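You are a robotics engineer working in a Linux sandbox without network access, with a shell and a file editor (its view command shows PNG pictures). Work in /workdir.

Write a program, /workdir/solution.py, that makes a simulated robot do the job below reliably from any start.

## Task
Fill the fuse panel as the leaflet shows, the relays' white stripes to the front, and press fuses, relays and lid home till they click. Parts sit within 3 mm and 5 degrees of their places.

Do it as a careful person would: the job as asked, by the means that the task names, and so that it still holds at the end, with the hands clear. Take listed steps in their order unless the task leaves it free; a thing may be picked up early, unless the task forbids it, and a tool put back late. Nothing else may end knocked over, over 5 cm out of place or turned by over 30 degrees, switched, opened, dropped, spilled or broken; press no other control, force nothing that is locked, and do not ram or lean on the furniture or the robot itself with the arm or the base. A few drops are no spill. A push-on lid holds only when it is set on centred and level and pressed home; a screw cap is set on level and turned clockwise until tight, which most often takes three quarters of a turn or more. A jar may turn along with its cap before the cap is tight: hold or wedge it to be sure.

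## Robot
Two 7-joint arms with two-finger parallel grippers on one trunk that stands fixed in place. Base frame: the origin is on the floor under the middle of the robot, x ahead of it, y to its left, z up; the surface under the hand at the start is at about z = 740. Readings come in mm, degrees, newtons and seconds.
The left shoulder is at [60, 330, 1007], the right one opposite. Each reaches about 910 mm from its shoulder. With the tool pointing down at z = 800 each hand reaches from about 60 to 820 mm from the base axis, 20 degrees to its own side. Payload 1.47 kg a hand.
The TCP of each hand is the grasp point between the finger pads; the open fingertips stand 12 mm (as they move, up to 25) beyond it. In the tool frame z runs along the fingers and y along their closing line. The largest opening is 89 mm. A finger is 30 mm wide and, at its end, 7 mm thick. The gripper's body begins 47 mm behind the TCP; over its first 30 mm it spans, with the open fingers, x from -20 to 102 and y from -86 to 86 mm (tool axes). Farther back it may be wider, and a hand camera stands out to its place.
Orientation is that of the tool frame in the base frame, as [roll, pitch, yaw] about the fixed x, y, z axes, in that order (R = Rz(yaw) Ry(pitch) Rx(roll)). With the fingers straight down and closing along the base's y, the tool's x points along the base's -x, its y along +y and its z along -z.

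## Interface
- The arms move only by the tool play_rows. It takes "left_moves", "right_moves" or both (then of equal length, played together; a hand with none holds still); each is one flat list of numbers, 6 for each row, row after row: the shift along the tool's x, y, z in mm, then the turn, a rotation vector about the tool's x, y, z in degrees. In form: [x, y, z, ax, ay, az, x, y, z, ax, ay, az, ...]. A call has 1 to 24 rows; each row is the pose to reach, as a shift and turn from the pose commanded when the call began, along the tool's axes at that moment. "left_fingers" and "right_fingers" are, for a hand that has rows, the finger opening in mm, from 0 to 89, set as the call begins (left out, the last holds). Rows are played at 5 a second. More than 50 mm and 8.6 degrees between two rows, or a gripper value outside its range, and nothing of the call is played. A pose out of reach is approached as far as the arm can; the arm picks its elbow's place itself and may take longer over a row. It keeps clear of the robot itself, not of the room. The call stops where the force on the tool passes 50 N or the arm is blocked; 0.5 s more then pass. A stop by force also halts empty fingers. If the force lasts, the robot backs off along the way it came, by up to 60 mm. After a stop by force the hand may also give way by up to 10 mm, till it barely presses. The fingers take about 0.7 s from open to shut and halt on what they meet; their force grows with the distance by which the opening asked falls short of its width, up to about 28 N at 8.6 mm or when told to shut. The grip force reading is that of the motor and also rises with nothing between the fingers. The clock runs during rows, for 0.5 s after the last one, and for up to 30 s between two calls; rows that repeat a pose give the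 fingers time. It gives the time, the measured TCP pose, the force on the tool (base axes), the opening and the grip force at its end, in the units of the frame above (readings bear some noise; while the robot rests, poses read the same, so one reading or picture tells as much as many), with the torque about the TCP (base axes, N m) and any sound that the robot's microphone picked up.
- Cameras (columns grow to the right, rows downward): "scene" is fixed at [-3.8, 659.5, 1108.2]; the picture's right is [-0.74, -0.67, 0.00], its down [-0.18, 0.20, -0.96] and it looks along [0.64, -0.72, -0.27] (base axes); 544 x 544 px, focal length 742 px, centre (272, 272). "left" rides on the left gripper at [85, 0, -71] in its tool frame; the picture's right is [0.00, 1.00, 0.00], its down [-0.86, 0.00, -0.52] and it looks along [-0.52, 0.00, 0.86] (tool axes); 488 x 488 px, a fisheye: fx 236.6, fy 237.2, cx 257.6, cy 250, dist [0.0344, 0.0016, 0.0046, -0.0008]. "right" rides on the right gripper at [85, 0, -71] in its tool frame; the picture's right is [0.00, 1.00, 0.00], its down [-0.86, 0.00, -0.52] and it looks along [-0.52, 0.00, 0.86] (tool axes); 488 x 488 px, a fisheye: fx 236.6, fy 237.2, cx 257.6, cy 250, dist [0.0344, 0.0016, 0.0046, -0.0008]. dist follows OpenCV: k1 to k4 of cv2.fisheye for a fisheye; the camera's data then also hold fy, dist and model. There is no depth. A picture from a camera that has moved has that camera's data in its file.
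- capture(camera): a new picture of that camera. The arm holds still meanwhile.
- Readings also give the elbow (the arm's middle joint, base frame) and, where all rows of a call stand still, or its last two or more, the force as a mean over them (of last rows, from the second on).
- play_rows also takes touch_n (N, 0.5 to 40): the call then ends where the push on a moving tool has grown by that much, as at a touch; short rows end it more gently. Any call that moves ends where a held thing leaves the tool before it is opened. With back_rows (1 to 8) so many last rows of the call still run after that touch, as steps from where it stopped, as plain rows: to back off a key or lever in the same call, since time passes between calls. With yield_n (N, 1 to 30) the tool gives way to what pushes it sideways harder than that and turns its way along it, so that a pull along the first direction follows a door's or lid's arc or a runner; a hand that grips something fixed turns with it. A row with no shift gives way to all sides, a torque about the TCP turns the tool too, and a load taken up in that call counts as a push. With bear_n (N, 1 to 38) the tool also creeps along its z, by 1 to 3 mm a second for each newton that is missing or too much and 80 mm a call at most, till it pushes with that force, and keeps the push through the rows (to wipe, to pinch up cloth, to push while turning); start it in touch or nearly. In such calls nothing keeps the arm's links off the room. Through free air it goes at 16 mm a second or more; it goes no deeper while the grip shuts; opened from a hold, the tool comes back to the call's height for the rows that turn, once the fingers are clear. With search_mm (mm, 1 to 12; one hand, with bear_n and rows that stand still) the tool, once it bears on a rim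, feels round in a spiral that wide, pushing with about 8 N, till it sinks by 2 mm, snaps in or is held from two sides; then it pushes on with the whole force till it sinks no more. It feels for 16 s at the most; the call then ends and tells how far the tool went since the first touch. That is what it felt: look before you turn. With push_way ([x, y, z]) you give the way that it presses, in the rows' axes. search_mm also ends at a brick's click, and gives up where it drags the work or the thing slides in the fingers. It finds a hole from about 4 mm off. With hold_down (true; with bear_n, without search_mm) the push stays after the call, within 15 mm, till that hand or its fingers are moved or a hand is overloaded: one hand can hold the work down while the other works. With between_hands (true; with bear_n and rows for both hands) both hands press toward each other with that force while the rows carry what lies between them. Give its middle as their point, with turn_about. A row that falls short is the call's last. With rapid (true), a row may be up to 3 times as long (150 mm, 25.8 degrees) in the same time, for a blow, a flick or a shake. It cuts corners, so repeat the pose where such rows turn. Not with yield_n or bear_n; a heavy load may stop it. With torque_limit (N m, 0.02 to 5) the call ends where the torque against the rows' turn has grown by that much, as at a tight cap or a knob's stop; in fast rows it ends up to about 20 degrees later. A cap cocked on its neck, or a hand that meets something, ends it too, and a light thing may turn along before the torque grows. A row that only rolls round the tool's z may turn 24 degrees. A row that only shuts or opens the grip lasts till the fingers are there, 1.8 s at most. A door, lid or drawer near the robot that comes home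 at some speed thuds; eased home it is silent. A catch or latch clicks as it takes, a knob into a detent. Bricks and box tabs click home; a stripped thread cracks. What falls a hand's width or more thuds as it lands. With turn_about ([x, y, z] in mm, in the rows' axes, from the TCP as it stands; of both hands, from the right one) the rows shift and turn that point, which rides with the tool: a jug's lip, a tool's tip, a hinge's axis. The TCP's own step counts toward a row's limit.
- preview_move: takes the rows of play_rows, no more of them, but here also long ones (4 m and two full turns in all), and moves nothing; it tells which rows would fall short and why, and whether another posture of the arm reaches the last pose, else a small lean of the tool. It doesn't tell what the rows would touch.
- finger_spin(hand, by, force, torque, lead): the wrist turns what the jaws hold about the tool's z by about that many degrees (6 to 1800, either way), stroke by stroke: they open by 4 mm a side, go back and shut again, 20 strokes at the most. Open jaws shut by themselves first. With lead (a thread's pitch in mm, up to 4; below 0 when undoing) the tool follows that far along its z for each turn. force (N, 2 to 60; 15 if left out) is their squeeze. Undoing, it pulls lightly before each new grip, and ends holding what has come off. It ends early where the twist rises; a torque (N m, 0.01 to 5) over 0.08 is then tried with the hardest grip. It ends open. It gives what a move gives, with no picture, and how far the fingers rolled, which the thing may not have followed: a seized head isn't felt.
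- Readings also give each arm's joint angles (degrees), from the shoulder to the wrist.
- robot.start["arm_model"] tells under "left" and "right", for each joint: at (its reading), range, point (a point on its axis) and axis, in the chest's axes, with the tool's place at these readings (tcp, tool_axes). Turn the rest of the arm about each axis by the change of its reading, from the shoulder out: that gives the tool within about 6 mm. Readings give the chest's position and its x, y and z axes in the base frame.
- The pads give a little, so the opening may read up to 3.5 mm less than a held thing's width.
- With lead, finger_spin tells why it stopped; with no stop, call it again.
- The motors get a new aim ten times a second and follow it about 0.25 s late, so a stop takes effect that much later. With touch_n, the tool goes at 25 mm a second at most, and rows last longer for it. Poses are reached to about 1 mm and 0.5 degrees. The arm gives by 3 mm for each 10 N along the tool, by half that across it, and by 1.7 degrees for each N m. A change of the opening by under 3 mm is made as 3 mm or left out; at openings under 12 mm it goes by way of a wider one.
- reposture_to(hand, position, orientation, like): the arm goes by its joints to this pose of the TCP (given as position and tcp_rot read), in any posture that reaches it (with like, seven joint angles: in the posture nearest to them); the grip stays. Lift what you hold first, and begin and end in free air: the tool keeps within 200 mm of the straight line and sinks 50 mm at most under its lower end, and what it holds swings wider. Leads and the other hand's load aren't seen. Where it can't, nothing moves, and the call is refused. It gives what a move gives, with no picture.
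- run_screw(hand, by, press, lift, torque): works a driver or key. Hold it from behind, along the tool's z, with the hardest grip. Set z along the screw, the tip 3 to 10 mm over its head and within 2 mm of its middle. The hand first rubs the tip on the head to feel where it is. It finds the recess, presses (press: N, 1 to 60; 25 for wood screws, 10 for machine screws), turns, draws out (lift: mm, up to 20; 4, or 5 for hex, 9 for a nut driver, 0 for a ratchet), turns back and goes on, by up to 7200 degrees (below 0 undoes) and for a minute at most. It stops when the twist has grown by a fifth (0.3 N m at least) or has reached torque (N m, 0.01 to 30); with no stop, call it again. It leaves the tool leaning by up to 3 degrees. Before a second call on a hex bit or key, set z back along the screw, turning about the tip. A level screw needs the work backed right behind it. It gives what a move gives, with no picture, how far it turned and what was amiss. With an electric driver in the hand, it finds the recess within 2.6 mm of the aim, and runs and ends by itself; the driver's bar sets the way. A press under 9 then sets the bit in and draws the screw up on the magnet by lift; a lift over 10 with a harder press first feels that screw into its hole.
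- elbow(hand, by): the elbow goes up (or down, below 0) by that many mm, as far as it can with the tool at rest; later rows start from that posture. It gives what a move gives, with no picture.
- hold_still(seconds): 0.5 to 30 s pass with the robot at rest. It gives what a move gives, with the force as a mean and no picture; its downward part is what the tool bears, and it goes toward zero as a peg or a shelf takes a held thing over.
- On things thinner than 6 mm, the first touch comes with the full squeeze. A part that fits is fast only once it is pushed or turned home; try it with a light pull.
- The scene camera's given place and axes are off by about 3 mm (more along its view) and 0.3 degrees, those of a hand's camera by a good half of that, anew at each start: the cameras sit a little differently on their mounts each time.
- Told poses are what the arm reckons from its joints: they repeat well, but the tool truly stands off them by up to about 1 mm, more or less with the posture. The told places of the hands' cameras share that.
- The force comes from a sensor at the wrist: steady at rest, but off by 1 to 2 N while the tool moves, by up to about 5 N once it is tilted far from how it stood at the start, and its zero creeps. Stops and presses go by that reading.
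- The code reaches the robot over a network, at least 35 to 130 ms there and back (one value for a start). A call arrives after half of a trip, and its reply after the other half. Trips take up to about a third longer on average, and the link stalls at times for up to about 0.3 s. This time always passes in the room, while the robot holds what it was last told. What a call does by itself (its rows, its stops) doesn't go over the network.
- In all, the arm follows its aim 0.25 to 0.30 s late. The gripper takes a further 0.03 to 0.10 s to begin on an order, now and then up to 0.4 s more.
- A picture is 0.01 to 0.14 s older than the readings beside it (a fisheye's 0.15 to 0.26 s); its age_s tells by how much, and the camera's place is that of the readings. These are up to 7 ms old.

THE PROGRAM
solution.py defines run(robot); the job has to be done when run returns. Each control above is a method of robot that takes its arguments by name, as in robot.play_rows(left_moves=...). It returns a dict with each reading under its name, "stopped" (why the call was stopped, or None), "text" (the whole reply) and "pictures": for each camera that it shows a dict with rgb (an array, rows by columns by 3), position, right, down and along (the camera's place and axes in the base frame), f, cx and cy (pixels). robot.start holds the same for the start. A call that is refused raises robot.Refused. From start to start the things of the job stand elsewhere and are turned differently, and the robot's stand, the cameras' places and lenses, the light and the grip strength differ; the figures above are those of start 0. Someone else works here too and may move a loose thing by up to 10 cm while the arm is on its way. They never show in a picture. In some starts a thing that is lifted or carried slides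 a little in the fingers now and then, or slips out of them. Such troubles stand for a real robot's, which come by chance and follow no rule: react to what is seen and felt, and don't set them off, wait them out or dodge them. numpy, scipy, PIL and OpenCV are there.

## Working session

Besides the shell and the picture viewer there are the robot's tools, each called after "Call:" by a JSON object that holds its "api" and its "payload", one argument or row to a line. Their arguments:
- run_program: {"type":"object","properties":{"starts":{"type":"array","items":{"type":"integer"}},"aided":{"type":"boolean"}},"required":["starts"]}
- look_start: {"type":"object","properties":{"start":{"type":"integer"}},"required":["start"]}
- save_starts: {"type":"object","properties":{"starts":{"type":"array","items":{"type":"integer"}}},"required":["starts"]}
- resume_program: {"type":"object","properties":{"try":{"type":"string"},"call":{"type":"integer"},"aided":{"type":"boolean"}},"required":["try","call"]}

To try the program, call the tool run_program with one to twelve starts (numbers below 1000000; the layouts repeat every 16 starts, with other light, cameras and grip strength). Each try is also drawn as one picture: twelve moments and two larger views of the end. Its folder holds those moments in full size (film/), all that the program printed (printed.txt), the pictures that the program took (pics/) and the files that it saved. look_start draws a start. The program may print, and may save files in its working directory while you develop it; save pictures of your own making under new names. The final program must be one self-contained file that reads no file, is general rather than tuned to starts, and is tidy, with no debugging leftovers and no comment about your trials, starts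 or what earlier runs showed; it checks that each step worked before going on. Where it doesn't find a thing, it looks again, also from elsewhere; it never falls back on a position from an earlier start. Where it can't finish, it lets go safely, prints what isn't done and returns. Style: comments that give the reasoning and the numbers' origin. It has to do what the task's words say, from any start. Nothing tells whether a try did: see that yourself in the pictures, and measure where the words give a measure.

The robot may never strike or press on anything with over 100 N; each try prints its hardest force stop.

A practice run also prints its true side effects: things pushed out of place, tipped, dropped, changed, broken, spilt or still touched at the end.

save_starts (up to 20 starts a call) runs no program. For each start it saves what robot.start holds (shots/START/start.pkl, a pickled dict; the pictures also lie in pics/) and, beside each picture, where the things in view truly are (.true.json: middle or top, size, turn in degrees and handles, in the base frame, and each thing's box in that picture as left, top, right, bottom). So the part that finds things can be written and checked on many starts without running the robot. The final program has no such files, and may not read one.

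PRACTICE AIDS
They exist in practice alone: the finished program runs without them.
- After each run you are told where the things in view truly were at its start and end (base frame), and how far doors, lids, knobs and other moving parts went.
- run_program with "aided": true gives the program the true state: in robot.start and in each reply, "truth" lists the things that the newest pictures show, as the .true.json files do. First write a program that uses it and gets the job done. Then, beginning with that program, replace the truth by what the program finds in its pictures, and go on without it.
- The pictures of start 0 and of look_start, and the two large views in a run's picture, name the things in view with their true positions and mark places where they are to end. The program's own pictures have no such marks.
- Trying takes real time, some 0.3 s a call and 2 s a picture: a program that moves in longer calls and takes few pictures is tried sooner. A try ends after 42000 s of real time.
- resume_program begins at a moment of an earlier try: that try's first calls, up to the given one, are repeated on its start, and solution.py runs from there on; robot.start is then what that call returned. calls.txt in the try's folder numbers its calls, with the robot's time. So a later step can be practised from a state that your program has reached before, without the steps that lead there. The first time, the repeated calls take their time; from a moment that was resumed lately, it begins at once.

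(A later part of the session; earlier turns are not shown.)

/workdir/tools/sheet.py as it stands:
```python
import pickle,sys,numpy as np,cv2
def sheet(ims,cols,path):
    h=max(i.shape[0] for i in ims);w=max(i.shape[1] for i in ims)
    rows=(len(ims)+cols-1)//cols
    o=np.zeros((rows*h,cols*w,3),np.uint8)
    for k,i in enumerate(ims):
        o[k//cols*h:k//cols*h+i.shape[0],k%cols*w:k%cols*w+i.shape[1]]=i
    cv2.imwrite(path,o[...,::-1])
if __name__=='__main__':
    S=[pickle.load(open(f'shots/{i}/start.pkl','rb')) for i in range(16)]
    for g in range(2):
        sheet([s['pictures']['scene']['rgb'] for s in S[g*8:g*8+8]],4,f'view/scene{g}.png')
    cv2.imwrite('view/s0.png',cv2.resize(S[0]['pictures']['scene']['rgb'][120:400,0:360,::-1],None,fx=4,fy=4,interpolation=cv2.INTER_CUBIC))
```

```bash
cd /workdir && cat src/44_find.py src/48_grips.py
```

```text
# ------------------------------------------------------------------ finding parts

# Heights at which a part may rest: table, long holder, short holder, panel, lid.
FLOORS = (TABLE_Z, 754.0, 760.0, PANEL_Z, 785.0)
HOLDERS = {"blade": 754.0, "maxi": 760.0}
LYING, UPTURNED = turn([90, 0, 0]), turn([180, 0, 0])
WORKPLACE = Pose([610, -110, 0], spin(-90)), 1100, 520     # what the arms can work on
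# In a plan: the height at which a part shows best, the radius that it fills, and that of a
# ring which is clear of it.
BLOBS = {"relay": (760, 11, 36), "maxi": (765, 7, 30), "blade": (760, 4, 19), "lid": (785, 50, 150)}


class Part:
    def __init__(self, kind, colour, pose, pictures=()):
        self.kind, self.colour, self.pose = kind, colour, pose
        self.pictures = list(pictures)           # of it and its surroundings
        self.shape = SHAPES[kind]

    @property
    def middle(self):
        return self.pose.at(self.shape.middle)

    @property
    def upright(self):
        return self.pose.R[2, 2] > .5

    def hull(self, margin):
        """Corners of a box round the body and its pins."""
        shape = self.shape
        return self.pose.at([(x * (shape.width / 2 + margin), y * (shape.depth / 2 + margin), z)
                             for x in (-1, 1) for y in (-1, 1)
                             for z in (-shape.pins - margin, shape.height + margin)])

    def placed(self, middle, axes):
        """The same part with the middle of its body elsewhere, and with other axes."""
        return Part(self.kind, self.colour, Pose(middle - axes @ self.shape.middle, axes), self.pictures)


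def sightings(pictures, kind, colour, panel, on_panel, area=WORKPLACE):
    """Patches of this part's colour and size, as (score, place), the likeliest first."""
    height, inner, outer = BLOBS[kind]
    frame, width, depth = area
    pitch = max(1.5, inner / 5)
    points = Pose([*frame.p[:2], height], frame.R).at(grid(width, depth, pitch))
    from_panel = panel.inverse().at(points)
    over_panel = (abs(from_panel[..., :2]) < [118, 68]).all(-1)      # with a margin for its height
    radius = np.linalg.norm(grid(2.4 * outer, 2.4 * outer, pitch), axis=-1)
    disc, ring = radius < inner, abs(radius - outer) < .15 * outer

    def mean_over(kernel, image):
        return cv2.filter2D(image, -1, kernel / kernel.sum())

    total, weights = 0, 1e-3
    for picture in pictures:
        pixels = picture.project(points)
        like = around = np.nan_to_num(picture.sample(pixels, likeness(picture, colour)))
        if colour == "white":                    # in the midst of grey or black it is lettering
            around = np.nan_to_num(picture.sample(pixels, likeness(picture, "grey")))
        # On the panel only solid patches count: the printed frames are 2.4 mm wide.
        solid = on_panel * cv2.morphologyEx(like, cv2.MORPH_OPEN, np.ones((4, 4)))
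        patch = (mean_over(disc, np.where(over_panel, solid, like))
                 - 1.5 * mean_over(ring, np.where(over_panel, solid, around)))
        # The steepest view of a place counts most.
        weight = (unit(picture.pose.p - points)[..., 2] ** 8
                  * mean_over(disc, picture.sample(pixels, picture.clear)) ** 4)
        total, weights = total + weight * patch, weights + weight
    score = cv2.GaussianBlur(total / weights, (0, 0), .6 * inner / pitch)
    score[(from_panel[..., 1] > LEAFLET_BEHIND + 20) & (abs(from_panel[..., 0]) < 300)] = 0
    found = []
    while score.max() > .12 and len(found) < 5:
        found.append((score.max(), points.reshape(-1, 3)[score.argmax()]))
        score[np.linalg.norm(points - found[-1][1], axis=-1) < 1.4 * outer] = 0
    return found


def colour_of(part, pictures):
    """The colour that the faces of a part in this pose show."""
    votes, shade = dict.fromkeys([*HUES, "white", "grey"], 0), []
    points, normals = part.pose.at(part.shape.patches), part.shape.normals @ part.pose.R.T
    for picture in pictures:
        pixels = picture.project(points)
        facing = np.einsum("fpk,fk->fp", unit(picture.pose.p - points), normals)
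        facing *= picture.sample(pixels, picture.clear)
        for colour in votes:
            like = picture.sample(pixels, likeness(picture, colour))
            votes[colour] += np.nansum(like * ramp(facing, .1, 1))
        # Level faces may glare, and the top is lettered: only plain, upright sides tell the shade.
        plain = (abs(normals[:4, 2:]) < .5) & (facing[:4] > .15)
        shade += list(picture.sample(pixels[:4], picture.colours)[plain][:, 2])
    hue = max(HUES, key=votes.get)
    if votes[hue] > .4 * votes["grey"]:
        return hue
    if part.kind == "blade":
        return "white" if votes["white"] > .4 * votes["grey"] else "grey"
    # Grey sides have a lightness of -0.3 to -0.6, black ones of -1 to -1.3.
    return "grey" if part.kind == "relay" and shade and np.median(shade) > -.78 else "black"


def stripe_contrast(relay, pictures):
    """How much lighter a relay is all along its stripe's place than on either side of it."""
    lines = relay.pose.at([[(x, y, relay.shape.height) for x in (-9, -5, -2, 2, 5, 9)]
                           for y in (-10, -12.9, -7.1)])
    contrasts = [0]
    for picture in pictures:
        stripe, *beside = picture.sample(picture.project(lines), picture.colours)[..., 2]
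        contrasts.append(stripe.min() - np.mean(beside, 1).max())
    return max(contrasts)


def pins_shown(part, pictures):
    """How much bare metal shows where the pins of a part in this pose would be."""
    shape, total = part.shape, 0
    points = np.array([(x * shape.width, y * shape.depth, -z * shape.pins)
                       for x in (-.3, -.15, .15, .3) for y in (-.25, 0, .25) for z in (.35, .55, .75)])
    for picture in pictures:
        metal = picture.sample(picture.project(part.pose.at(points)),
                               likeness(picture, "white") + .5 * likeness(picture, "grey"))
        total += np.nansum(metal * shape.shows(points, part.pose.inverse().at(picture.pose.p)))
    return total / len(points) / len(pictures)


def examine(pictures, kind, colour, spot, panel):
    """The part that the first picture shows at a spot, or None if it is no such part.

    Each way of resting is tried at its own height; the second picture tells them apart.
    """
    shape = SHAPES[kind]
    if kind == "lid":
        rests, spread = [(np.eye(3), TABLE_Z + shape.height / 2)], (25, 25, 1, 0, 0, 50)
    elif kind == "relay":                        # its body is as good as a cube
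        rests = [(np.eye(3), floor + shape.height / 2 + pins)
                 for floor in (TABLE_Z, PANEL_Z) for pins in (0, shape.pins)]
        spread = (5, 5, 3, 0, 0, 30)
    else:
        rests = [(np.eye(3), HOLDERS[kind] + shape.height / 2)]
        rests += [(LYING, floor + shape.depth / 2) for floor in FLOORS]
        spread = (3, 3, 1.5, 0, 0, 55)
    fits, pixel = [], pictures[0].project(spot)
    for axes, height in rests:
        axes = spin(-90) @ axes
        guess = Pose(pictures[0].at_height(pixel, height) - axes @ shape.middle, axes)
        fits.append(search(shape, pictures, colour, guess, spread, count=700))
    pose, score = max(fits, key=lambda fit: fit[1])
    part = Part(kind, colour, refine(shape, pictures, pose, pose, (1, 1, 1, 0, 0, 3)), pictures)
    x, y, z = panel.inverse().at(part.middle)
    # True parts score 0.4 to 1; so does a corner of the panel, but other things 0.3 at most.
    if score < .32 or (abs(x) < 108 and abs(y) < 60 and z < 0):
        return None
    if kind == "relay" or not part.upright:
        part = which_way_round(part, pictures)
    return part if colour_of(part, pictures) == colour else None


def which_way_round(part, pictures):
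    """An outline leaves open where stripe and pins are: look for them."""
    turns = [spin(angle) @ part.pose.R for angle in (0, 90, 180, 270)]
    if part.kind == "relay":
        upright = max((part.placed(part.middle, axes) for axes in turns),
                      key=lambda relay: stripe_contrast(relay, pictures))
        if stripe_contrast(upright, pictures) > .12:     # a stripe gives 0.3 to 1, a plain face 0
            return upright
    options = [axes @ LYING for axes in turns] if part.kind == "relay" else turns[::2]
    lying = max((part.placed(part.middle, axes) for axes in options),
                key=lambda tried: pins_shown(tried, pictures))
    if part.kind == "relay" and pins_shown(lying, pictures) < .2:    # pins give 0.4 to 1
        return part.placed(part.middle, part.pose.R @ UPTURNED)
    return lying


def blocked(points, pictures):
    """How many points may lie in something: low ones through which no picture sees the table."""
    points = points[points[:, 2] < CLEAR_Z]
    free = np.zeros(len(points), bool)
    for picture in pictures:
        free |= picture.sample(picture.project(points), picture.bare) > .5
    return len(points) - free.sum()


# ------------------------------------------------------------------ grips
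# Every part is taken by its ends, so that the fingers fit between its neighbours in the panel
# and the camera looks at it from behind. A grasp is the tool's pose in the part's frame.

# opening: before the grip; width: as read in the grip; floor: height of the fingers' lowest
# corner above the part's underside; seat: height of that underside above the panel when home;
# entry: that height where the part meets the panel; catch: how far off it still finds its way in.
Grip = namedtuple("Grip", "opening width floor seat entry catch")
GRIPS = {"relay": Grip(45, 28.4, 4.0, .8, 11.5, 1.5), "maxi": Grip(41, 29.3, 4.0, .6, 12.6, 1.2),
         "blade": Grip(27, 19.1, 3.0, .1, 6.5, 1.0), "lid": Grip(85, 69.9, 48.0, -12, 0, 1.8)}
LEANS = (10, 16, 22, 28, 34, 40, 46, 52)   # leaning the tool lets the arm reach farther
TIP_FROM, TIP_TO = -30, 60     # the widest leans at which camera and wrist keep off the table
PIVOT_LEAN, PIVOT_TO = 50, 22  # the lean while a fuse is pivoted, and that at which it is upright after


def end_grasp(kind, lean):
    """For an upright part. The more the fingers lean, the nearer their corner comes to it."""
    grip, axes = GRIPS[kind], tool_axes(90, lean)
    ahead = min(SHAPES[kind].depth, 28) / 4 + 8 * max(0, 1 - lean / 45)
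    corner = np.array([0, -ahead, grip.floor])
    return Pose(corner - axes @ [-15, 0, finger_length(grip.width)], axes)


def relay_grasp(relay, towards, lean):
    """For a relay however it rests: the fingertips at the middle of its body."""
    axes = tool_axes(towards, lean)
    return relay.pose.inverse() * Pose(relay.middle - 21 * axes[:, 2], axes)


def flat_grasp(fuse, towards):
    """For a lying fuse: its cap 4 mm inside the fingers' corner, their tips 1 mm off the floor."""
    shape, axes = fuse.shape, tool_axes(towards, 0)
    cap = fuse.pose.at(UP * (shape.height - 1.5))
    side = np.sign(axes[:, 0] @ fuse.pose.R[:, 2])
    tip = finger_length(GRIPS[fuse.kind].width)
    return fuse.pose.inverse() * Pose(cap - axes @ [-11 * side, 0, tip + 1 - shape.depth / 2], axes)
```

```bash
cd /workdir && cat src/50_hand.py
```

```text
# ------------------------------------------------------------------ the hands

CAMERA = np.array([85.0, 0.0, -71.0])      # in the tool frame
# From arm_model: the last wrist joint is 247 mm behind the TCP, the one before it 76 mm
# beside that, and the stretched arm spans 649 mm. The rest is kept for the elbow.
WRIST_BACK, WRIST_ASIDE, ARM_SPAN = 247.0, 76.0, 632.0
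CRUISE_Z = CLEAR_Z + 50                    # a relay's pins hang 42 mm below the TCP


def gripper_points(opening):
    """Points all over the gripper, in the tool frame, with a few mm to spare."""
    tip, half = finger_length(opening), opening / 2
    fingers = [(x, side * (half + y), tip - z) for x in (-15, 0, 15) for side in (-1, 1)
               for y, z in ((2, 0), (9, 0), (10, 14), (18, 20), (26, 40), (42, 60))]
    body = [(x, y, z) for x, half_width, z in ((-25, 60, -47), (30, 60, -47), (70, 28, -45), (108, 28, -45),
                                               (118, 28, -80), (-45, 50, -90), (-50, 40, -130))
            for y in np.linspace(-half_width, half_width, 5)]
    return np.array(fingers + body)


class Hand:
    def __init__(self, robot, name):
        self.robot, self.name = robot, name
        self.side = 1 if name == "left" else -1
        self.shoulder = np.array([60.0, 330.0 * self.side, 1007.0])
        self.mount = np.zeros(6)         # its camera's error, see calibrate
        self.table = self.panel = None   # the table's colour and the panel's pose, as it sees them
        self.load = None                 # the part that it holds, posed in the tool frame
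        self.lost_at = None              # where a load slipped out
        self.read(robot.start)

    def read(self, reply):
        def value(key):
            return np.array(reply[f"{self.name}_{key}"], float)
        axes = Rotation.from_euler("xyz", value("tcp_rot"), degrees=True).as_matrix()
        self.pose = Pose(value("position"), axes)
        self.force, self.joints = value("wrist_force"), value("joint angles")
        self.width = float(value("width"))
        self.stopped, self.text = reply["stopped"], reply["text"]

    def split(self, pose):
        """An orientation as a tilt (rotation vector) and the camera's heading before it.

        Also gives the heading from the shoulder to the wrist: with the camera on that
        side, joint 7 is in the middle of its range.
        """
        fingers = pose.R[:, 2]
        tilt = unit(np.cross(-UP, fingers)) * np.degrees(np.arccos(np.clip(-fingers[2], -1, 1)))
        outward = heading(pose.p - WRIST_BACK * fingers - self.shoulder)
        return tilt, outward + wrap(heading(turn(-tilt) @ pose.R[:, 0]) - outward), outward

    def reaches(self, pose):
        """Whether the arm gets there, with room in joint 7 and clear of the leaflet."""
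        fingers = pose.R[:, 2]
        wrist = pose.p - WRIST_BACK * fingers - self.shoulder
        lengthwise = wrist @ fingers
        span = np.hypot(lengthwise, np.linalg.norm(wrist - lengthwise * fingers) - WRIST_ASIDE)
        _, camera, outward = self.split(pose)
        # A lean across the arm rolls joint 5, and joint 7 has to make up for it.
        off = abs(camera - outward)
        roll = max(off, off + 1.15 * lean_of(pose.R) * np.sin(np.radians(off)))
        x, y, z = (self.panel or Pose([2000, 0, 0], spin(-90))).inverse().at(pose.at([120, 0, -60]))
        return (260 < span < ARM_SPAN and off < 130 and roll < 150
                and (y < LEAFLET_BEHIND + .7 * (z + PANEL_Z - TABLE_Z) or abs(x) > 380))

    def path(self, goal, step):
        """Poses on a straight line to the goal, turning the way joint 7 allows."""
        tilt, camera, outward = self.split(self.pose)
        wound = outward + self.side * self.joints[6]
        camera = wound + wrap(camera - wound)
        new_tilt, new_camera, _ = self.split(goal)
        angle = np.hypot(np.linalg.norm(new_tilt - tilt), new_camera - camera)
        count = int(max(np.linalg.norm(goal.p - self.pose.p) / step, angle / 7.5)) + 1
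        return [Pose(self.pose.p + share * (goal.p - self.pose.p),
                     turn(tilt + share * (new_tilt - tilt))
                     @ tool_axes(camera + share * (new_camera - camera), 0))
                for share in np.arange(1, count + 1) / count]

    def play(self, poses, fingers=None, **options):
        """One call. Rows count from the commanded pose, which in free air is the read one."""
        steps = [self.pose.inverse() * pose for pose in poses]
        options[self.name + "_moves"] = [float(number) for step in steps
                                         for number in (*step.p, *turn_vector(step.R))]
        if fingers is not None:
            options[self.name + "_fingers"] = float(fingers)
        self.read(self.robot.play_rows(**options))
        if self.load and self.width < GRIPS[self.load.kind].width - 5:
            self.lost_at, self.load = self.pose.at(self.load.middle), None
            raise Trouble("it slipped out of the fingers")

    def move(self, goal, fingers=None, step=40.0):
        """Go to a pose through free air and come to rest there."""
        for _ in range(4):
            poses = self.path(goal, step)
            self.play((poses + poses[-1:])[:24], fingers)
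            if self.stopped:
                if self.load:
                    self.grip(0)                 # tells whether the load is still there
                raise Trouble(f"the {self.name} hand was stopped: {self.stopped}")
            off = self.pose.inverse() * goal
            if np.linalg.norm(off.p) < 2 and np.linalg.norm(turn_vector(off.R)) < 1:
                return
        raise Trouble(f"the {self.name} hand does not get to {goal.p.round()}")

    def raised(self, pose):
        """The pose, lifted so far that gripper and load pass over everything on the table."""
        height = CRUISE_Z + (35 if self.load and self.load.kind == "lid" else 0)
        return pose.moved(UP * max(0, height - pose.p[2]))

    def rise(self):
        if self.raised(self.pose).p[2] > self.pose.p[2] + 8:
            self.move(self.raised(self.pose), step=15)

    def travel(self, goal, fingers=None):
        """Up, across and down to a pose."""
        self.rise()
        self.move(self.raised(goal), fingers, step=30 if self.load else 40)
        if self.pose.p[2] > goal.p[2] + 2:
            self.move(goal, step=15)

    def feel_down(self, depth, step, force):
        """Lower the tool, but stop at a touch; tells whether there was one."""
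        count, start = int(np.ceil(depth / step)), self.pose
        self.play([start.moved(-UP * depth * (row + 1) / count) for row in range(count)], touch_n=force)
        return bool(self.stopped)

    def grip(self, opening):
        self.play([self.pose] * 4, opening)

    def unwind(self):
        """After strong leans the arm may go on with its wrist flipped: set that right."""
        if abs(self.joints[4]) < 75 and self.joints[5] > 5 and abs(self.joints[2]) < 75:
            return
        self.travel(Pose([*self.pose.p[:2], max(self.pose.p[2], 930)], self.pose.R))
        place = [520.0, float(np.clip(self.pose.p[1], -400, 400)), 950.0]
        outward = heading(place - self.shoulder)
        angles = Rotation.from_matrix(tool_axes(outward, 10)).as_euler("xyz", degrees=True)
        self.read(self.robot.reposture_to(
            hand=self.name, position=place, orientation=angles.tolist(),
            like=[float(-self.side * outward), 20, 0, 110, 0, 45, 0]))

    def park(self):
        """Out of the other hand's way, and clear of the work."""
        rest = Pose([450, self.side * 380, 980], tool_axes(0, 10))
        if np.linalg.norm(self.pose.p - rest.p) > 10:
            self.travel(rest)
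            self.unwind()
            self.travel(rest)

    def picture(self):
        data = self.robot.capture(camera=self.name)["pictures"][self.name]
        picture = Picture(data, self.pose, self.width, self.mount)
        picture.hand = self
        table = relate_to_table(picture, self.table)
        self.table = table if self.table is None else self.table
        return picture

    def view(self, target, height, aside=0, beyond=0, swing=0, lean=16):
        """A pose with the camera so far above a target, to its left and beyond it; or None.

        The fingers hide what lies more than 27 degrees behind the tool's axis, so where the
        arm needs a greater lean to get there, the camera looks from the near side.
        """
        towards = heading(target - self.shoulder) + swing
        for tried in sorted(range(0, 57, 4), key=lambda angle: abs(angle - lean)):
            axes = tool_axes(towards, tried)
            ahead = min(beyond, height * np.tan(np.radians(20 - tried)))
            pose = Pose(target + spin(towards) @ [ahead, aside, height] - axes @ CAMERA, axes)
            pose = pose.moved(UP * max(0, CLEAR_Z + 32 - pose.p[2]))
            if self.reaches(pose):
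                return pose
        return None

    def calibrate(self, pictures, panel):
        """Find the camera mount's error: the panel has to lie alike in all the pictures."""
        seen = [(picture, fit_panel(picture, panel)) for picture in pictures]
        seen = [(picture, picture.pose.inverse() * pose) for picture, pose in seen if pose]
        if len(seen) < 3:
            raise Trouble(f"the {self.name} camera does not make out the panel")

        def misfit(x):
            # Weights: a told pose is good to 0.5 mm and 0.15 degrees, a mount to 3 mm and 0.25.
            errors = [x[:3] / 3, x[3:6] / .25]
            for picture, local in seen:
                picture.remount(x[:6])
                pose = picture.pose * local
                errors += [(pose.p - [x[6], x[7], PANEL_Z]) / .5,
                           turn_vector(pose.R @ spin(-x[8])) / .15]
            return np.concatenate(errors)

        x = least_squares(misfit, [0] * 6 + [*panel.p[:2], panel.yaw], loss="soft_l1").x
        self.mount = x[:6]
        self.panel = Pose([x[6], x[7], PANEL_Z], spin(x[8]))
```

```bash
cd /workdir && cat src/60_job.py
```

```text
# ------------------------------------------------------------------ the job

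# Where to try next after a miss, in steps of a part's catch: most often it is off to the back
# or front, because one camera tells a held part's distance least well.
HOPS = ((0, 0), (0, 1), (0, -1), (1, 0), (-1, 0), (0, 2), (0, -2), (1, 1), (-1, -1), (1, -1), (-1, 1))
PROBE_N = 8.5        # a part that has missed its socket doesn't give under this
PUSH_N = 42.0        # fits take up to about 35 N, and a call stops at 50


class Job:
    def __init__(self, robot):
        self.hands = [Hand(robot, "right"), Hand(robot, "left")]
        self.panel = None
        self.overview = []       # pictures of the whole workplace
        self.seated = []         # the parts that are home
        self.tried = []          # where it was found at each attempt
        self.lead = None         # where the part in work was last seen or let go

    def only(self, hand):
        """Make room for one hand."""
        for other in self.hands:
            if other is not hand:
                other.park()
        return hand

    # ---- looking

    def look(self, hand, view, fingers=0):
        hand.travel(view, fingers)
        picture = hand.picture()
        for part in self.seated:
            picture.hide(part.hull(2))
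        return picture

    def survey(self, number):
        """Picture the workplace: at first from high up, then from lower and from other places."""
        self.overview = []
        for hand in self.hands:
            self.only(hand)
            if number == 0:
                spots = [(610, -450), (610, -150)] if hand.side < 0 else [(610, 250), (610, 50)]
            else:
                across = (-560, -380, -200) if hand.side < 0 else (330, 150, -30)
                spots = [(x, y + 45 * (number - 1)) for x, way in ((480, 1), (720, -1)) for y in across[::way]]
            views = [hand.view(np.array([*spot, TABLE_Z]), 250 if number else 330) for spot in spots]
            self.overview += [self.look(hand, view) for view in views if view]

    def prepare(self):
        """Find the panel, and let each hand learn its camera's mount on it."""
        for number in range(3):
            self.survey(number)
            score, self.panel = max(map(search_panel, self.overview), key=lambda found: found[0])
            if score > .35:
                break
        else:
            raise Trouble("the panel is nowhere to be seen")
        for hand in self.hands[::-1]:
            self.only(hand).panel = self.panel
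            views = [hand.view(self.panel.p, 185, swing=swing, lean=lean)
                     for swing, lean in ((-45, 16), (0, 38), (0, 4), (45, 16))]
            hand.calibrate([self.look(hand, view) for view in views if view], self.panel)
            self.panel = hand.panel
            for picture in self.overview:
                if picture.hand is hand:
                    picture.remount(hand.mount)

    def find(self, kind, colour):
        """Look closely at each likely place; when none is left, survey anew."""
        for number in range(4):
            if number:
                self.survey(number)
            places = [place for _, place in sightings(self.overview, kind, colour, self.panel, number > 0)]
            if self.lead is not None:
                places.insert(0, self.lead)
            for place in places:
                for part in self.inspect(kind, colour, place):
                    # What could not be taken twice is perhaps something else: it has to wait.
                    if sum(np.linalg.norm(part.middle - spot) < 8 for spot in self.tried) < 2 + number:
                        self.lead = part.middle
                        self.tried.append(part.middle)
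                        return part
        raise NotFound("it is nowhere to be seen")

    def inspect(self, kind, colour, place):
        """Yield what parts of this sort lie at or near a place, each seen from several sides."""
        height, size = (230, 560) if kind == "lid" else (180, 320)
        hands = [hand for hand in self.hands if hand.view(place, height)]
        if not hands:
            return
        hand = self.only(min(hands, key=lambda hand: np.linalg.norm(place - hand.shoulder)))
        wide = self.look(hand, hand.view(place, height))
        spots = sightings([wide], kind, colour, self.panel, kind != "lid", (Pose(place, spin(-90)), size, size))
        spots.sort(key=lambda spot: np.linalg.norm(spot[1] - place) / 300 - spot[0])
        for _, spot in spots[:2]:
            above = hand.view(spot, height)
            beside = hand.view(spot, height - 15, 80 * hand.side) or hand.view(spot, height - 15, -80 * hand.side)
            if not above or not beside:
                continue
            pictures = [wide if np.linalg.norm((spot - place)[:2]) < 50 else self.look(hand, above)]
            pictures.append(self.look(hand, beside))
            if kind == "relay":                  # a third side, in case the second is the lettered one
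                near = np.linalg.norm((spot - hand.shoulder)[:2]) < 560
                pictures.append(self.look(hand, hand.view(spot, height - 15, 0, 70 if near else -90, 0,
                                                          0 if near else 16) or above))
            part = examine(pictures, kind, colour, spot, self.panel)
            if part:
                yield part

    # ---- handling

    def feasible(self, hand, pose):
        return hand.reaches(pose) and hand.reaches(hand.raised(pose))

    def pick(self, hand, part, grasp):
        """Take a part. It may have been moved meanwhile, so go in gently and look once more."""
        grip = GRIPS[part.kind]
        self.only(hand).travel(hand.raised(part.pose * grasp), grip.opening)
        for _ in range(3):
            goal = part.pose * grasp
            if hand.feel_down(hand.pose.p[2] - goal.p[2] - 3, 5, 4):
                raise Trouble("the fingers met something on the way down")
            picture = hand.picture()
            pose, score = search(part.shape, [picture], part.colour, part.pose, (3, 3, .3, 0, 0, 4))
            if score < .2:
                raise Trouble("it is no longer where it was seen")
            part.pose = refine(part.shape, [picture], pose, part.pose, (2, 2, .3, 0, 0, 3))
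            off = goal.inverse() * (part.pose * grasp)
            if abs(off.p[0]) < 2 and abs(off.p[1]) < 1.5 and abs(turn_vector(off.R)).max() < 4:
                break
            hand.move(hand.pose.moved(UP * 35), step=15)
            hand.move((part.pose * grasp).moved(UP * 38))
        if part.kind != "relay" and not part.upright:
            # A lying fuse is so thin that the fingers have to feel for its floor.
            hand.feel_down(8, 1.5, 3)
            hand.play([hand.pose.moved(UP * 1.2)] * 2)
        else:
            hand.play([hand.pose.moved(-UP * (hand.pose.p[2] - goal.p[2]))] * 2)
        for picture in self.overview:
            picture.hide(part.hull(5))
        hand.grip(0)
        if abs(hand.width - grip.width) > 2.5:
            raise Trouble(f"the fingers shut to {hand.width:.1f} mm, not to {grip.width}")
        # The pads centre the part between them and square it up.
        held = hand.pose.inverse() * part.pose
        planned = grasp.inverse()
        hand.load = part.placed(held.at(part.shape.middle) * [1, 0, 1], planned.R)
        hand.play([hand.pose.moved(UP * rise) for rise in (2, 5, 9, 14, 20, 28)])

    def measure(self, hand):
        """See how the load sits in the fingers now: it can slide and pivot between the pads."""
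        load, picture = hand.load, hand.picture()
        expected = hand.pose * load.pose
        spread = np.array((3, 1, 3, 1, 3, 3) if load.kind == "lid" else (2, .3, 2, .5, 6, .5))
        pose, score = search(load.shape, [picture], load.colour, expected, 1.5 * spread, hand.pose.R)
        pose = refine(load.shape, [picture], pose if score > .25 else expected, expected, spread, hand.pose.R)
        load.pose = hand.pose.inverse() * pose

    def put_down(self, hand, spot, axes):
        """Set the load down on the table with the tool's axes as given, and let go."""
        load = hand.load
        goal = Pose([*(spot[:2] - (axes @ load.middle)[:2]), 0], axes)
        lowest = goal.at(np.vstack([load.hull(0), gripper_points(hand.width)[:12]]))[:, 2].min()
        hand.travel(goal.moved(UP * (TABLE_Z + 40 - lowest)))
        if hand.feel_down(30, 5, 4) or not hand.feel_down(18, 1.2, 3):
            raise Trouble("the table is not where it should be set down")
        self.lead = hand.pose.at(load.middle)
        self.let_go(hand)

    def let_go(self, hand):
        opening, hand.load = GRIPS[hand.load.kind].opening, None
        hand.grip(opening)
        hand.rise()

    def free_spot(self, near, pictures, choices):
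        """The nearest spot on the table and a choice, for which all poses are feasible and clear.

        choices(spot) yields (choice, [(hand, tool pose, opening), ...]).
        """
        spots = [np.array([x, y, TABLE_Z]) for x in range(430, 640, 35) for y in range(-540, 330, 35)]
        room = grid(70, 70, 10).reshape(-1, 3) + 12 * UP
        best = None
        for spot in sorted(spots, key=lambda spot: np.linalg.norm(spot - near)):
            if blocked(room + spot, pictures):
                continue
            for choice, poses in choices(spot):
                if all(self.feasible(hand, pose) for hand, pose, _ in poses):
                    count = sum(blocked(pose.at(gripper_points(opening)), pictures) for _, pose, opening in poses)
                    if count == 0:
                        return spot, choice
                    if best is None or count < best[0]:
                        best = count, spot, choice
        if best is None or best[0] > 4:
            raise Trouble("there is no free place on the table to turn it")
        return best[1:]

    def look_round(self, hand, part):
        """New pictures of the table in front of a hand, to tell where there is room."""
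        middle = np.clip(part.middle[1], -350, 120)
        views = [hand.view(np.array([530, middle + y, TABLE_Z]), 300, lean=4) for y in (-130, 130)]
        return [self.look(self.only(hand), view) for view in views if view]

    # ---- seating

    def home(self, kind, x, y, panel):
        return panel * Pose([x, y, GRIPS[kind].seat])

    def porch(self, hand, socket):
        """A pose in front of the panel, where the load shows against bare table."""
        load, options = hand.load, []
        for x in (0, -60, 60, -120, 120):
            for y in (-150, -200):
                pose = hand.raised(self.panel * Pose([socket[0] + x, y, 0]) * load.pose.inverse())
                eye, corners = pose.at(CAMERA), pose.at(load.hull(6))
                behind = eye + (corners - eye) * (TABLE_Z + 15 - eye[2]) / (corners[:, 2:] - eye[2])
                options.append((not hand.reaches(pose), blocked(behind, self.overview), len(options), pose))
        return min(options)[-1]

    def press(self, hand, goal):
        """Lower the load into its socket and push till it clicks; tells whether it did.

        The arm gives sideways under a push, which would pivot the part in the fingers, so
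        each step also yields to the sideways force. After a miss the load is lifted again.
        """
        load, grip = hand.load, GRIPS[hand.load.kind]
        start = goal.moved(UP * (grip.entry - grip.seat + 4))
        hand.move(start, step=10)
        rest, yielded, touch, entered, clicked = hand.force, np.zeros(2), None, False, False
        for _ in range(45):
            force = hand.force - rest
            height = hand.pose.p[2] - goal.p[2]
            if force[2] > 1.8 and touch is None:
                touch = height
            if force[2] > PROBE_N and not entered:
                entered = touch - height > .6 or height < grip.entry - grip.seat - 3
                if not entered:
                    break
            if force[2] > PUSH_N or height < -min(grip.floor, 4) + .3:
                break
            if touch is None:
                sideways = np.clip(.6 * (goal.p - hand.pose.p)[:2], -.6, .6) * (height > grip.entry - grip.seat - 2)
            else:
                sideways = .27 * force[:2]
                yielded += sideways
            hand.play([hand.pose.moved([*sideways, -2.5 if entered else -1.7])])
            clicked = "snap" in hand.text
            if clicked:
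                break
        # The arm's stiffness is 1.15 N/mm: take the push off the way it came on.
        hand.play([hand.pose.moved([*-.8 * yielded, .75 * (hand.force - rest)[2]])] * 2)
        for _ in range(3):
            force = hand.force - rest
            if force[2] < 2.5:
                break
            hand.play([hand.pose.moved([*.27 * force[:2], .6 * force[2]])])
        if not clicked:
            hand.play([hand.pose.moved(UP * (start.p[2] - hand.pose.p[2] + 2))] * 2)
        return clicked, entered, height

    def seat(self, hand, x, y):
        load, grip = hand.load, GRIPS[hand.load.kind]
        for _ in range(3):
            hand.travel(self.porch(hand, (x, y)))
            self.measure(hand)
            home = self.home(load.kind, x, y, hand.panel)
            hand.travel((home * load.pose.inverse()).moved(UP * (grip.entry - grip.seat + 14)))
            # Seen from here, socket and load share the errors of the arm and of the camera.
            seen = load.kind != "lid" and fit_panel(hand.picture(), hand.panel)
            if seen:
                home = Pose(self.home(load.kind, x, y, seen).p, home.R)
            for hop in HOPS:
                goal = home * Pose([*np.multiply(hop, 1.25 * grip.catch), 0]) * load.pose.inverse()
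                clicked, entered, height = self.press(hand, goal)
                if clicked:
                    self.seated.append(Part(load.kind, load.colour, home))
                    self.let_go(hand)
                    return
                if entered or height > grip.entry - grip.seat + 3:
                    break
        raise Trouble("it does not click into its place")

    # ---- one part, from wherever it is to its place

    def cheapest(self, options):
        options = list(options)
        return min(options, key=lambda option: option[0])[1:] if options else None

    def in_the_way(self, part, grasp):
        return blocked((part.pose * grasp).at(gripper_points(GRIPS[part.kind].opening)), part.pictures)

    def direct_grasps(self, part, x, y):
        """Grasps of an upright part that also do for seating it, as (cost, hand, part, grasp)."""
        home = self.home(part.kind, x, y, self.panel)
        for hand in self.hands:
            for angle in (0,) if part.kind == "relay" else (0, 180):
                same = part.placed(part.middle, spin(angle) @ part.pose.R)
                for lean in LEANS:
                    grasp = end_grasp(part.kind, lean)
                    if self.feasible(hand, same.pose * grasp) and self.feasible(hand, home * grasp):
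                        _, camera, outward = hand.split(same.pose * grasp)
                        cost = lean + abs(camera - outward) / 20 + np.linalg.norm(same.middle - hand.shoulder) / 50
                        yield cost, hand, same, grasp
                        break

    def install(self, kind, colour, x, y):
        self.lead, self.tried = None, []
        for _ in range(12):
            try:
                part = self.find(kind, colour)
                direct = part.upright and self.cheapest(self.direct_grasps(part, x, y))
                if direct:
                    hand, part, grasp = direct
                    self.pick(hand, part, grasp)
                elif kind == "relay":
                    self.right_relay(part, x, y)
                    continue
                elif part.upright:
                    raise NotFound("no hand reaches both it and its place")
                else:
                    hand = self.raise_fuse(part, x, y)
                    if hand is None:
                        continue
                self.seat(hand, x, y)
                hand.unwind()
                return
            except NotFound:
                raise
            except Trouble as trouble:
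                print(f"{colour} {kind}: {trouble}")
                self.recover()
        raise Trouble("too many attempts went wrong")

    def right_relay(self, relay, x, y):
        """One step towards a relay that stands with its stripe to the front."""
        opening, sideways = GRIPS["relay"].opening, relay.pose.R[2, 2] ** 2 < .5
        across = heading(relay.pose.R[:, 2 if sideways else 1])
        grasps = [(hand, relay_grasp(relay, across + angle, lean), angle, lean)
                  for hand in self.hands for angle in (0, 90, 180, 270) for lean in (TIP_FROM, 5, 15, 25, 35)]
        grasps = [option for option in grasps if self.feasible(option[0], relay.pose * option[1])]
        if not grasps:
            raise NotFound("no hand reaches it")
        nearest = min((option[0] for option in grasps), key=lambda hand: np.linalg.norm(relay.middle - hand.shoulder))
        relay.pictures = relay.pictures + self.look_round(nearest, relay)

        def cost(hand, grasp, angle, lean):
            # Pins between the pads would spoil the grip.
            return (10 * self.in_the_way(relay, grasp) + abs(lean) / 3 + 5 * (hand is not nearest)
                    + 1000 * (sideways and angle % 180))

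        tipping = [option for option in grasps if option[3] == TIP_FROM and relay.pose.R[2, 2] < .5
                   and not (sideways and option[2]) and not self.in_the_way(relay, option[1])]
        hand, grasp, angle, lean = min(tipping or [option for option in grasps if option[3] > 0],
                                       key=lambda option: cost(*option))

        def choices(spot):
            outward = heading(spot - hand.shoulder)
            for swing in (0, 30, -30, 60, -60) + (() if tipping else (90, -90, 120, -120)):
                axes = tool_axes(outward + swing, TIP_TO if tipping else lean)
                turned = axes @ grasp.R.T
                after = relay.placed(spot + UP * (24.6 if turned[2, 2] > .5 else 13.7), turned)
                poses = [(hand, after.pose * grasp, opening)]
                if turned[2, 2] < .5 and not tipping:
                    towards = heading(turned[:, 2]) if sideways else outward + swing
                    poses.append((hand, after.pose * relay_grasp(after, towards, TIP_FROM), opening))
                elif not tipping and not any(self.direct_grasps(after, x, y)):
                    continue
                yield axes, poses

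        spot, axes = self.free_spot(relay.middle, relay.pictures, choices)
        self.pick(hand, relay, grasp)
        self.put_down(hand, spot, axes)
        hand.unwind()

    def raise_fuse(self, fuse, x, y):
        """Take a lying fuse and pivot it upright in the fingers; gives the hand, if it got so far.

        No lean of the tool turns it by a full quarter with the fingers clear of the panel. So
        its blades are drawn over the back edge of a seated relay, and it turns between the pads.
        """
        towards, opening = heading(fuse.pose.R[:, 2]), GRIPS[fuse.kind].opening
        socket = self.home(fuse.kind, x, y, self.panel)
        able = [hand for hand in self.hands if self.feasible(hand, socket * end_grasp(fuse.kind, PIVOT_TO))]
        grasp = flat_grasp(fuse, towards)
        takers = [hand for hand in able if self.feasible(hand, fuse.pose * grasp)]
        if not takers:
            self.shift_fuse(fuse, able)
            return None
        hand = min(takers, key=lambda hand: np.linalg.norm(fuse.middle - hand.shoulder))
        self.pick(hand, fuse, grasp)

        shape, axes = fuse.shape, tool_axes(self.panel.yaw + 90, PIVOT_LEAN)
        cap = hand.load.pose.at(UP * (shape.height - 1.5))
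        length = shape.height + shape.pins - 1.2
        relay = SHAPES["relay"]
        edge = self.home("relay", *LEAFLET[1][2:], hand.panel) * Pose([0, relay.depth / 2, relay.height])
        before, after = np.radians([90 - PIVOT_LEAN, PIVOT_LEAN - PIVOT_TO])
        low = length * np.cos(before) - 5
        way = [(length * np.sin(before) + 4, low), (2, low + .15 * length),
               (-length * np.sin(after) - 3, length * np.cos(after) - .5)]
        poses = [Pose(edge.at([0, back, up]) - axes @ cap, axes) for back, up in way]
        hand.travel(poses[0])
        for pose in poses[1:]:
            hand.move(pose, step=3)
        hand.rise()
        upright = turn([0, 90 - PIVOT_TO, 0]) @ hand.load.pose.R
        hand.load.pose = Pose(cap - upright @ (UP * (shape.height - 1.5)), upright)
        return hand

    def shift_fuse(self, fuse, able):
        """Lay a lying fuse down anew, so that one of these hands can take it from its cap's side."""
        grasps = [(hand, flat_grasp(fuse, heading(fuse.pose.R[:, 2]) + angle))
                  for hand in self.hands for angle in (0, 180)]
        grasps = [(hand, grasp) for hand, grasp in grasps if self.feasible(hand, fuse.pose * grasp)]
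        if not grasps:
            raise NotFound("no hand reaches it")
        hand, grasp = min(grasps, key=lambda option: np.linalg.norm(fuse.middle - option[0].shoulder))
        opening = GRIPS[fuse.kind].opening

        def choices(spot):
            for towards in range(-120, 121, 30):
                after = fuse.placed(spot + UP * fuse.shape.depth / 2, spin(towards + 90) @ LYING)
                for taker in able:
                    yield (after.pose * grasp).R, [(hand, after.pose * grasp, opening),
                                                   (taker, after.pose * flat_grasp(after, towards), opening)]

        spot, axes = self.free_spot(fuse.middle, self.look_round(hand, fuse), choices)
        self.pick(hand, fuse, grasp)
        self.put_down(hand, spot, axes)

    def recover(self):
        """After a trouble: no load in the hands, and the fingers clear of everything."""
        for hand in self.hands:
            if hand.load:
                axes = tool_axes(hand.pose.yaw, lean_of(hand.pose.R))
                opening = GRIPS[hand.load.kind].opening
                spot, _ = self.free_spot(hand.pose.p, self.overview, lambda spot: [
                    (axes, [(hand, Pose(spot + 35 * UP, axes), opening)])])
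                self.put_down(hand, spot, axes)
            if hand.lost_at is not None:
                self.lead, hand.lost_at = np.append(hand.lost_at[:2], TABLE_Z + 20), None
            elif hand.pose.p[2] < CRUISE_Z - 20:
                hand.grip(min(hand.width + 8, 89))
            hand.rise()
            hand.unwind()


def run(robot):
    job = Job(robot)
    steps = LEAFLET + [("lid", "black", 0, 0)]
    try:
        job.prepare()
        while steps:
            job.install(*steps[0])
            steps.pop(0)
    except (Trouble, robot.Refused) as trouble:
        print(f"Stopped: {trouble}. Not fitted:", ", ".join(f"{colour} {kind}" for kind, colour, *_ in steps))
    for hand in job.hands:
        hand.park()
```

```bash
cd /workdir && cat dev/main.py dev/guard.py mk.sh tools/u.py; ls runs | tail -20
```

```text
# ---- dev tracing
import sys, os, traceback
_LOG=[]; _G={}
def _say(*a):
    r=_G.get('r'); print('[%d %.0fs]'%(r.n,r.last['time_s']) if r else '',*a)
def _truth(kind,colour,near):
    r=_G['r']
    T=[t for t in (_G.get('T') or []) if (t['name'].startswith(colour+' '+kind) if kind!='lid' else 'lid' in t['name'])]
    return min(T,key=lambda t:np.linalg.norm(np.array(t['centre'])-near)) if T else None
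def _cmp(part,pose=None):
    pose=pose or part.pose; sh=part.shape
    c=pose.at(UP*((sh.height-sh.pins)/2 if part.kind!='lid' else 32)); t=_truth(part.kind,part.colour,c)
    return 'at %s yaw %.0f tilt %.0f'%(fm(c),pose.yaw,np.degrees(np.arccos(np.clip(pose.R[2,2],-1,1))))+(' | err %s yaw %s tilt %s'%(fm(c-t['centre']),t['yaw'],t['tilt']) if t else '')
def _wrap(owner,name,after=None,before=None):
    f=owner[name] if isinstance(owner,dict) else getattr(owner,name)
    def g(*a,**k):
        if before: before(*a,**k)
        o=f(*a,**k)
        if after: after(o,*a,**k)
        return o
    if isinstance(owner,dict): owner[name]=g
    else: setattr(owner,name,g)
def _pic(p,h):
    r=_G['r']; _G['T']=r.truth; _G['k']=_G.get('k',-1)+1
    tag='>'.join([f.name for f in traceback.extract_stack() if f.name in ('survey','prepare','inspect','pick','measure','seat','look_round','raise_fuse','verify','press_home')][-2:])
    e=dump(p,tag,hand=h.name,width=h.width,q=h.joints,truth=r.truth,mount=h.mount.copy(),table=h.table,call=r.n,step=_G.get('step'),load=h.load and (h.load.pose.p,h.load.pose.R),panel=h.panel and (h.panel.p,h.panel.R))
    e['rgb']=cv2.imencode('.png',e['rgb'])[1].tobytes()
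    with open('P.pkl','ab') as f: pickle.dump(e,f)
def _search(o,shape,pictures,colour,guess,*a,**k):
    _G.setdefault('sc',[]).append(round(float(o[1]),2))
    with open('S.pkl','ab') as f: pickle.dump((_G['k'],'search',(guess.p,guess.R),(o[0].p,o[0].R),float(o[1])),f)
def _refine(o,shape,pictures,pose,prior,*a,**k):
    with open('S.pkl','ab') as f: pickle.dump((_G['k'],'refine',(prior.p,prior.R),(o.p,o.R),0),f)
def _sc(): s=_G.get('sc',[]); _G['sc']=[]; return s
def _install(job,*step): _G['step']=step; _say('=====',*step)
def _measure0(job,h): _G['was']=h.load.pose
def _measure(o,job,h):
    w,n=_G['was'],h.load.pose; tip=-UP*h.load.shape.pins
    _say('measure #%d'%_G['k'],_sc(),'tip moved',fm(n.at(tip)-w.at(tip)),'turn',fm(turn_vector(n.R@w.R.T)),_cmp(h.load,h.pose*n))
def _press0(job,h,goal,*a): _G['trace']=[]; _G['goal']=goal; _G['f0']=None
def _play(o,h,poses,*a,**k):
    if 'trace' in _G:
        if _G['f0'] is None: _G['f0']=h.force
        _G['trace'].append((h.pose.p-_G['goal'].p,h.force-_G['f0']))
    x=extra(h)
    if x and 'as much as was asked' not in x and not ('snap' in x and 'trace' in _G): _say('   !',h.name,x,'q',fm(h.joints,0))
def _press(o,job,h,goal,*a):
    T=_G.pop('trace'); i=[k for k,t in enumerate(T) if t[1][2]>1.8]; i=i[0] if i else len(T)-1
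    _say('press',bool(o[0]),bool(o[1]),'xy',fm(T[i][0][:2]),'|',' '.join('%.1f/%.0f'%(p[2],F[2]) for p,F in T[max(0,i-1):]),'side %.1f'%max(np.hypot(*F[:2]) for p,F in T))
_wrap(Hand,'picture',_pic); _wrap(Hand,'play',_play); _wrap(globals(),'search',_search); _wrap(globals(),'refine',_refine)
_wrap(Hand,'calibrate',lambda o,h,*a:_say('calib',h.name,fm(h.mount,2),fm(h.panel.p),'%.2f'%h.panel.yaw))
_wrap(globals(),'examine',lambda o,ps,k,c,spot,pn:_say('examine #%d'%_G['k'],fm(spot[:2],0),_sc(),o and _cmp(o)))
_wrap(Job,'survey',None,lambda job,n:_say('survey',n))
_wrap(Job,'install',None,_install); _wrap(Job,'measure',_measure,_measure0); _wrap(Job,'press',_press,_press0)
_wrap(Job,'pick',lambda o,job,h,part,g:_say('picked #%d'%_G['k'],h.name,'lean %.0f'%lean_of(h.pose.R),'head %.0f'%h.pose.yaw,_sc(),'w',h.width,_cmp(part),'q',fm(h.joints,0)))
_wrap(Job,'put_down',lambda o,job,h,spot,axes:_say('put down',fm(spot[:2],0),'lean %.0f'%lean_of(axes),'head %.0f'%heading(axes[:,0]),'q',fm(h.joints,0)))
def _fp(o,p,pose):
    if _G.get('step'): _say('  panel #%d'%_G['k'],o and (fm(o.at([*_G['step'][2:],0])-pose.at([*_G['step'][2:],0])),round(o.yaw-pose.yaw,2)))
_wrap(globals(),'fit_panel',_fp)
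_run=run
def run(robot):
    _G['r']=Guard(robot,4000,3000); t0=time.time()
    try: _run(_G['r'])
    finally: _say('end real %.0f'%(time.time()-t0),'pictures',_G.get('k'))

# ---- development harness
import pickle, time
np.set_printoptions(precision=2,suppress=True,linewidth=200)
class Guard:
    def __init__(s,robot,calls=2500,seconds=2400):
        s._r=robot; s.start=robot.start; s.Refused=robot.Refused; s.n=0; s.calls=calls; s.end=time.time()+seconds; s.truth=robot.start.get('truth'); s.last=robot.start
    def __getattr__(s,k):
        f=getattr(s._r,k)
        def g(**kw):
            s.n+=1
            if s.n>s.calls or time.time()>s.end: raise SystemExit('budget spent')
            o=f(**kw)
            if 'truth' in o: s.truth=o['truth']
            if 'time_s' in o: s.last=o
            return o
        return g
def dump(pic,tag,**kw):
    return dict(tag=tag,rgb=pic.rgb.astype(np.uint8),f=pic.focal[0],fy=pic.focal[1],cx=pic.centre[0],cy=pic.centre[1],dist=pic.dist,position=pic.told.p,right=pic.told.R[:,0],down=pic.told.R[:,1],along=pic.told.R[:,2],tool=(pic.tool.p,pic.tool.R),**kw)
def fm(v,d=1): return ' '.join(('%%.%df'%d)%x for x in np.ravel(v))
def extra(h): return '; '.join(l for l in h.text.split('\n') if not l.startswith(('stops so far','left_','right_','chest','time_s','left joints','right joints')))[:200]
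class Rec:
    def __init__(s,robot,*hands): s.D=[]; s.r=robot; s.h=hands
    def shot(s,h,tag):
        p=h.picture(); s.D.append(dump(p,tag,hand=h.name,width=h.width,q=h.joints,truth=s.r.truth))
        pickle.dump(dict(D=s.D,mount={h.name:h.mount for h in s.h}),open('D.pkl','wb')); return p
    def tr(s,name):
        return [(t['centre'],t['yaw'],t.get('tilt')) for t in s.r.truth if t['name']==name]
#!/bin/bash
# usage: mk.sh dev/file.py  -> solution.py = src + guard + file
cat src/*.py dev/guard.py "$1" > solution.py
import sys,glob,pickle; sys.path.insert(0,'/workdir/tools')
from sheet import sheet
for _f in sorted(glob.glob('/workdir/src/*.py')): exec(compile(open(_f).read(),_f,'exec'))
np.set_printoptions(precision=2,suppress=True,linewidth=200)
def up(i,k): return cv2.resize(i,None,fx=k,fy=k,interpolation=cv2.INTER_CUBIC)
def gam(i,g=0.6): return (255*(np.clip(i,0,255)/255.)**g).astype(np.uint8)
def u8(i): return np.ascontiguousarray(np.clip(i,0,255).astype(np.uint8))
def load(path):
    d=pickle.load(open(path if path.endswith('pkl') else path+'/D.pkl','rb')); out=[]
    for e in d['D']:
        p=Picture(e,Pose(*e['tool']),e['width'],e.get('mount',d['mount'][e['hand']])); p.tag=e['tag']; p.hand=e['hand']; p.e=e; out.append(p)
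    known={}
    for p in out:
        t=relate_to_table(p,known.get(p.hand)); known.setdefault(p.hand,t)
    return out,d
RUNS=sorted(glob.glob('/workdir/runs/015_*'))+['/workdir/runs/014_start9']
def overlay(p,shape,poses,k=5,r=32,cols=((255,255,0),(0,255,255),(255,0,255))):
    c=p.project(poses[0].at(shape.middle)); c=np.clip(c.round().astype(int),r,488-r)
    im=np.ascontiguousarray(gam(up(p.rgb[c[1]-r:c[1]+r,c[0]-r:c[0]+r],k),.75))
    for pose,col in zip(poses,cols):
        eye=pose.inverse().at(p.pose.p)
        for a,b in shape.ends:
            if not shape.shows((a+b)/2,eye): continue
            X=a+np.linspace(0,1,7)[:,None]*(b-a); u=(p.project(pose.at(X))-(c-r)+.5)*k-.5
            for q in u: cv2.circle(im,tuple(int(v*16) for v in q),12,col,-1,cv2.LINE_AA,4)
    return im
def label(im,t):
    im=np.ascontiguousarray(im); cv2.putText(im,t,(3,12),0,.42,(0,0,0),3); cv2.putText(im,t,(3,12),0,.42,(255,255,255),1); return im
def _all(path):
    out=[]
    with open(path,'rb') as f:
        while True:
            try: out.append(pickle.load(f))
            except EOFError: return out
class Run:
    def __init__(s,n):
        s.dir=glob.glob('/workdir/runs/%s*'%n)[0]; s.E=_all(s.dir+'/P.pkl'); s.S=_all(s.dir+'/S.pkl')
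    def __getitem__(s,k):
        e=dict(s.E[k]); e['rgb']=cv2.imdecode(np.frombuffer(e['rgb'],np.uint8),1)
        p=Picture(e,Pose(*e['tool']),e['width'],e['mount']); relate_to_table(p,e['table']); p.e=e; p.k=k; p.tag=e['tag']; return p
    def fits(s,k): return [(w,Pose(*a),Pose(*b),sc) for kk,w,a,b,sc in s.S if kk==k]
    def ks(s,tag): return [k for k,e in enumerate(s.E) if e['tag'].endswith(tag)]
COL=dict(red=(255,0,0),blue=(0,80,255),green=(0,255,0),yellow=(255,255,0),orange=(255,128,0),grey=(110,110,110),white=(145,145,145))
def paint(p):
    o=np.zeros_like(p.rgb)
    for c,v in COL.items(): o+=np.nan_to_num(likeness(p,c))[...,None]*v
    o[p.clear<.5]=p.rgb[p.clear<.5]*[1,.5,1]+[30,0,30]
    return u8(o)
015_start14
015_start2
015_start4
015_start5
015_start7
016_start1
017_start0
018_start0
019_start0
020_start0
021_start0
022_start0
023_start0
024_start0
025_start0
026_start0
027_start0
028_start0
029_start0
029_start9
```

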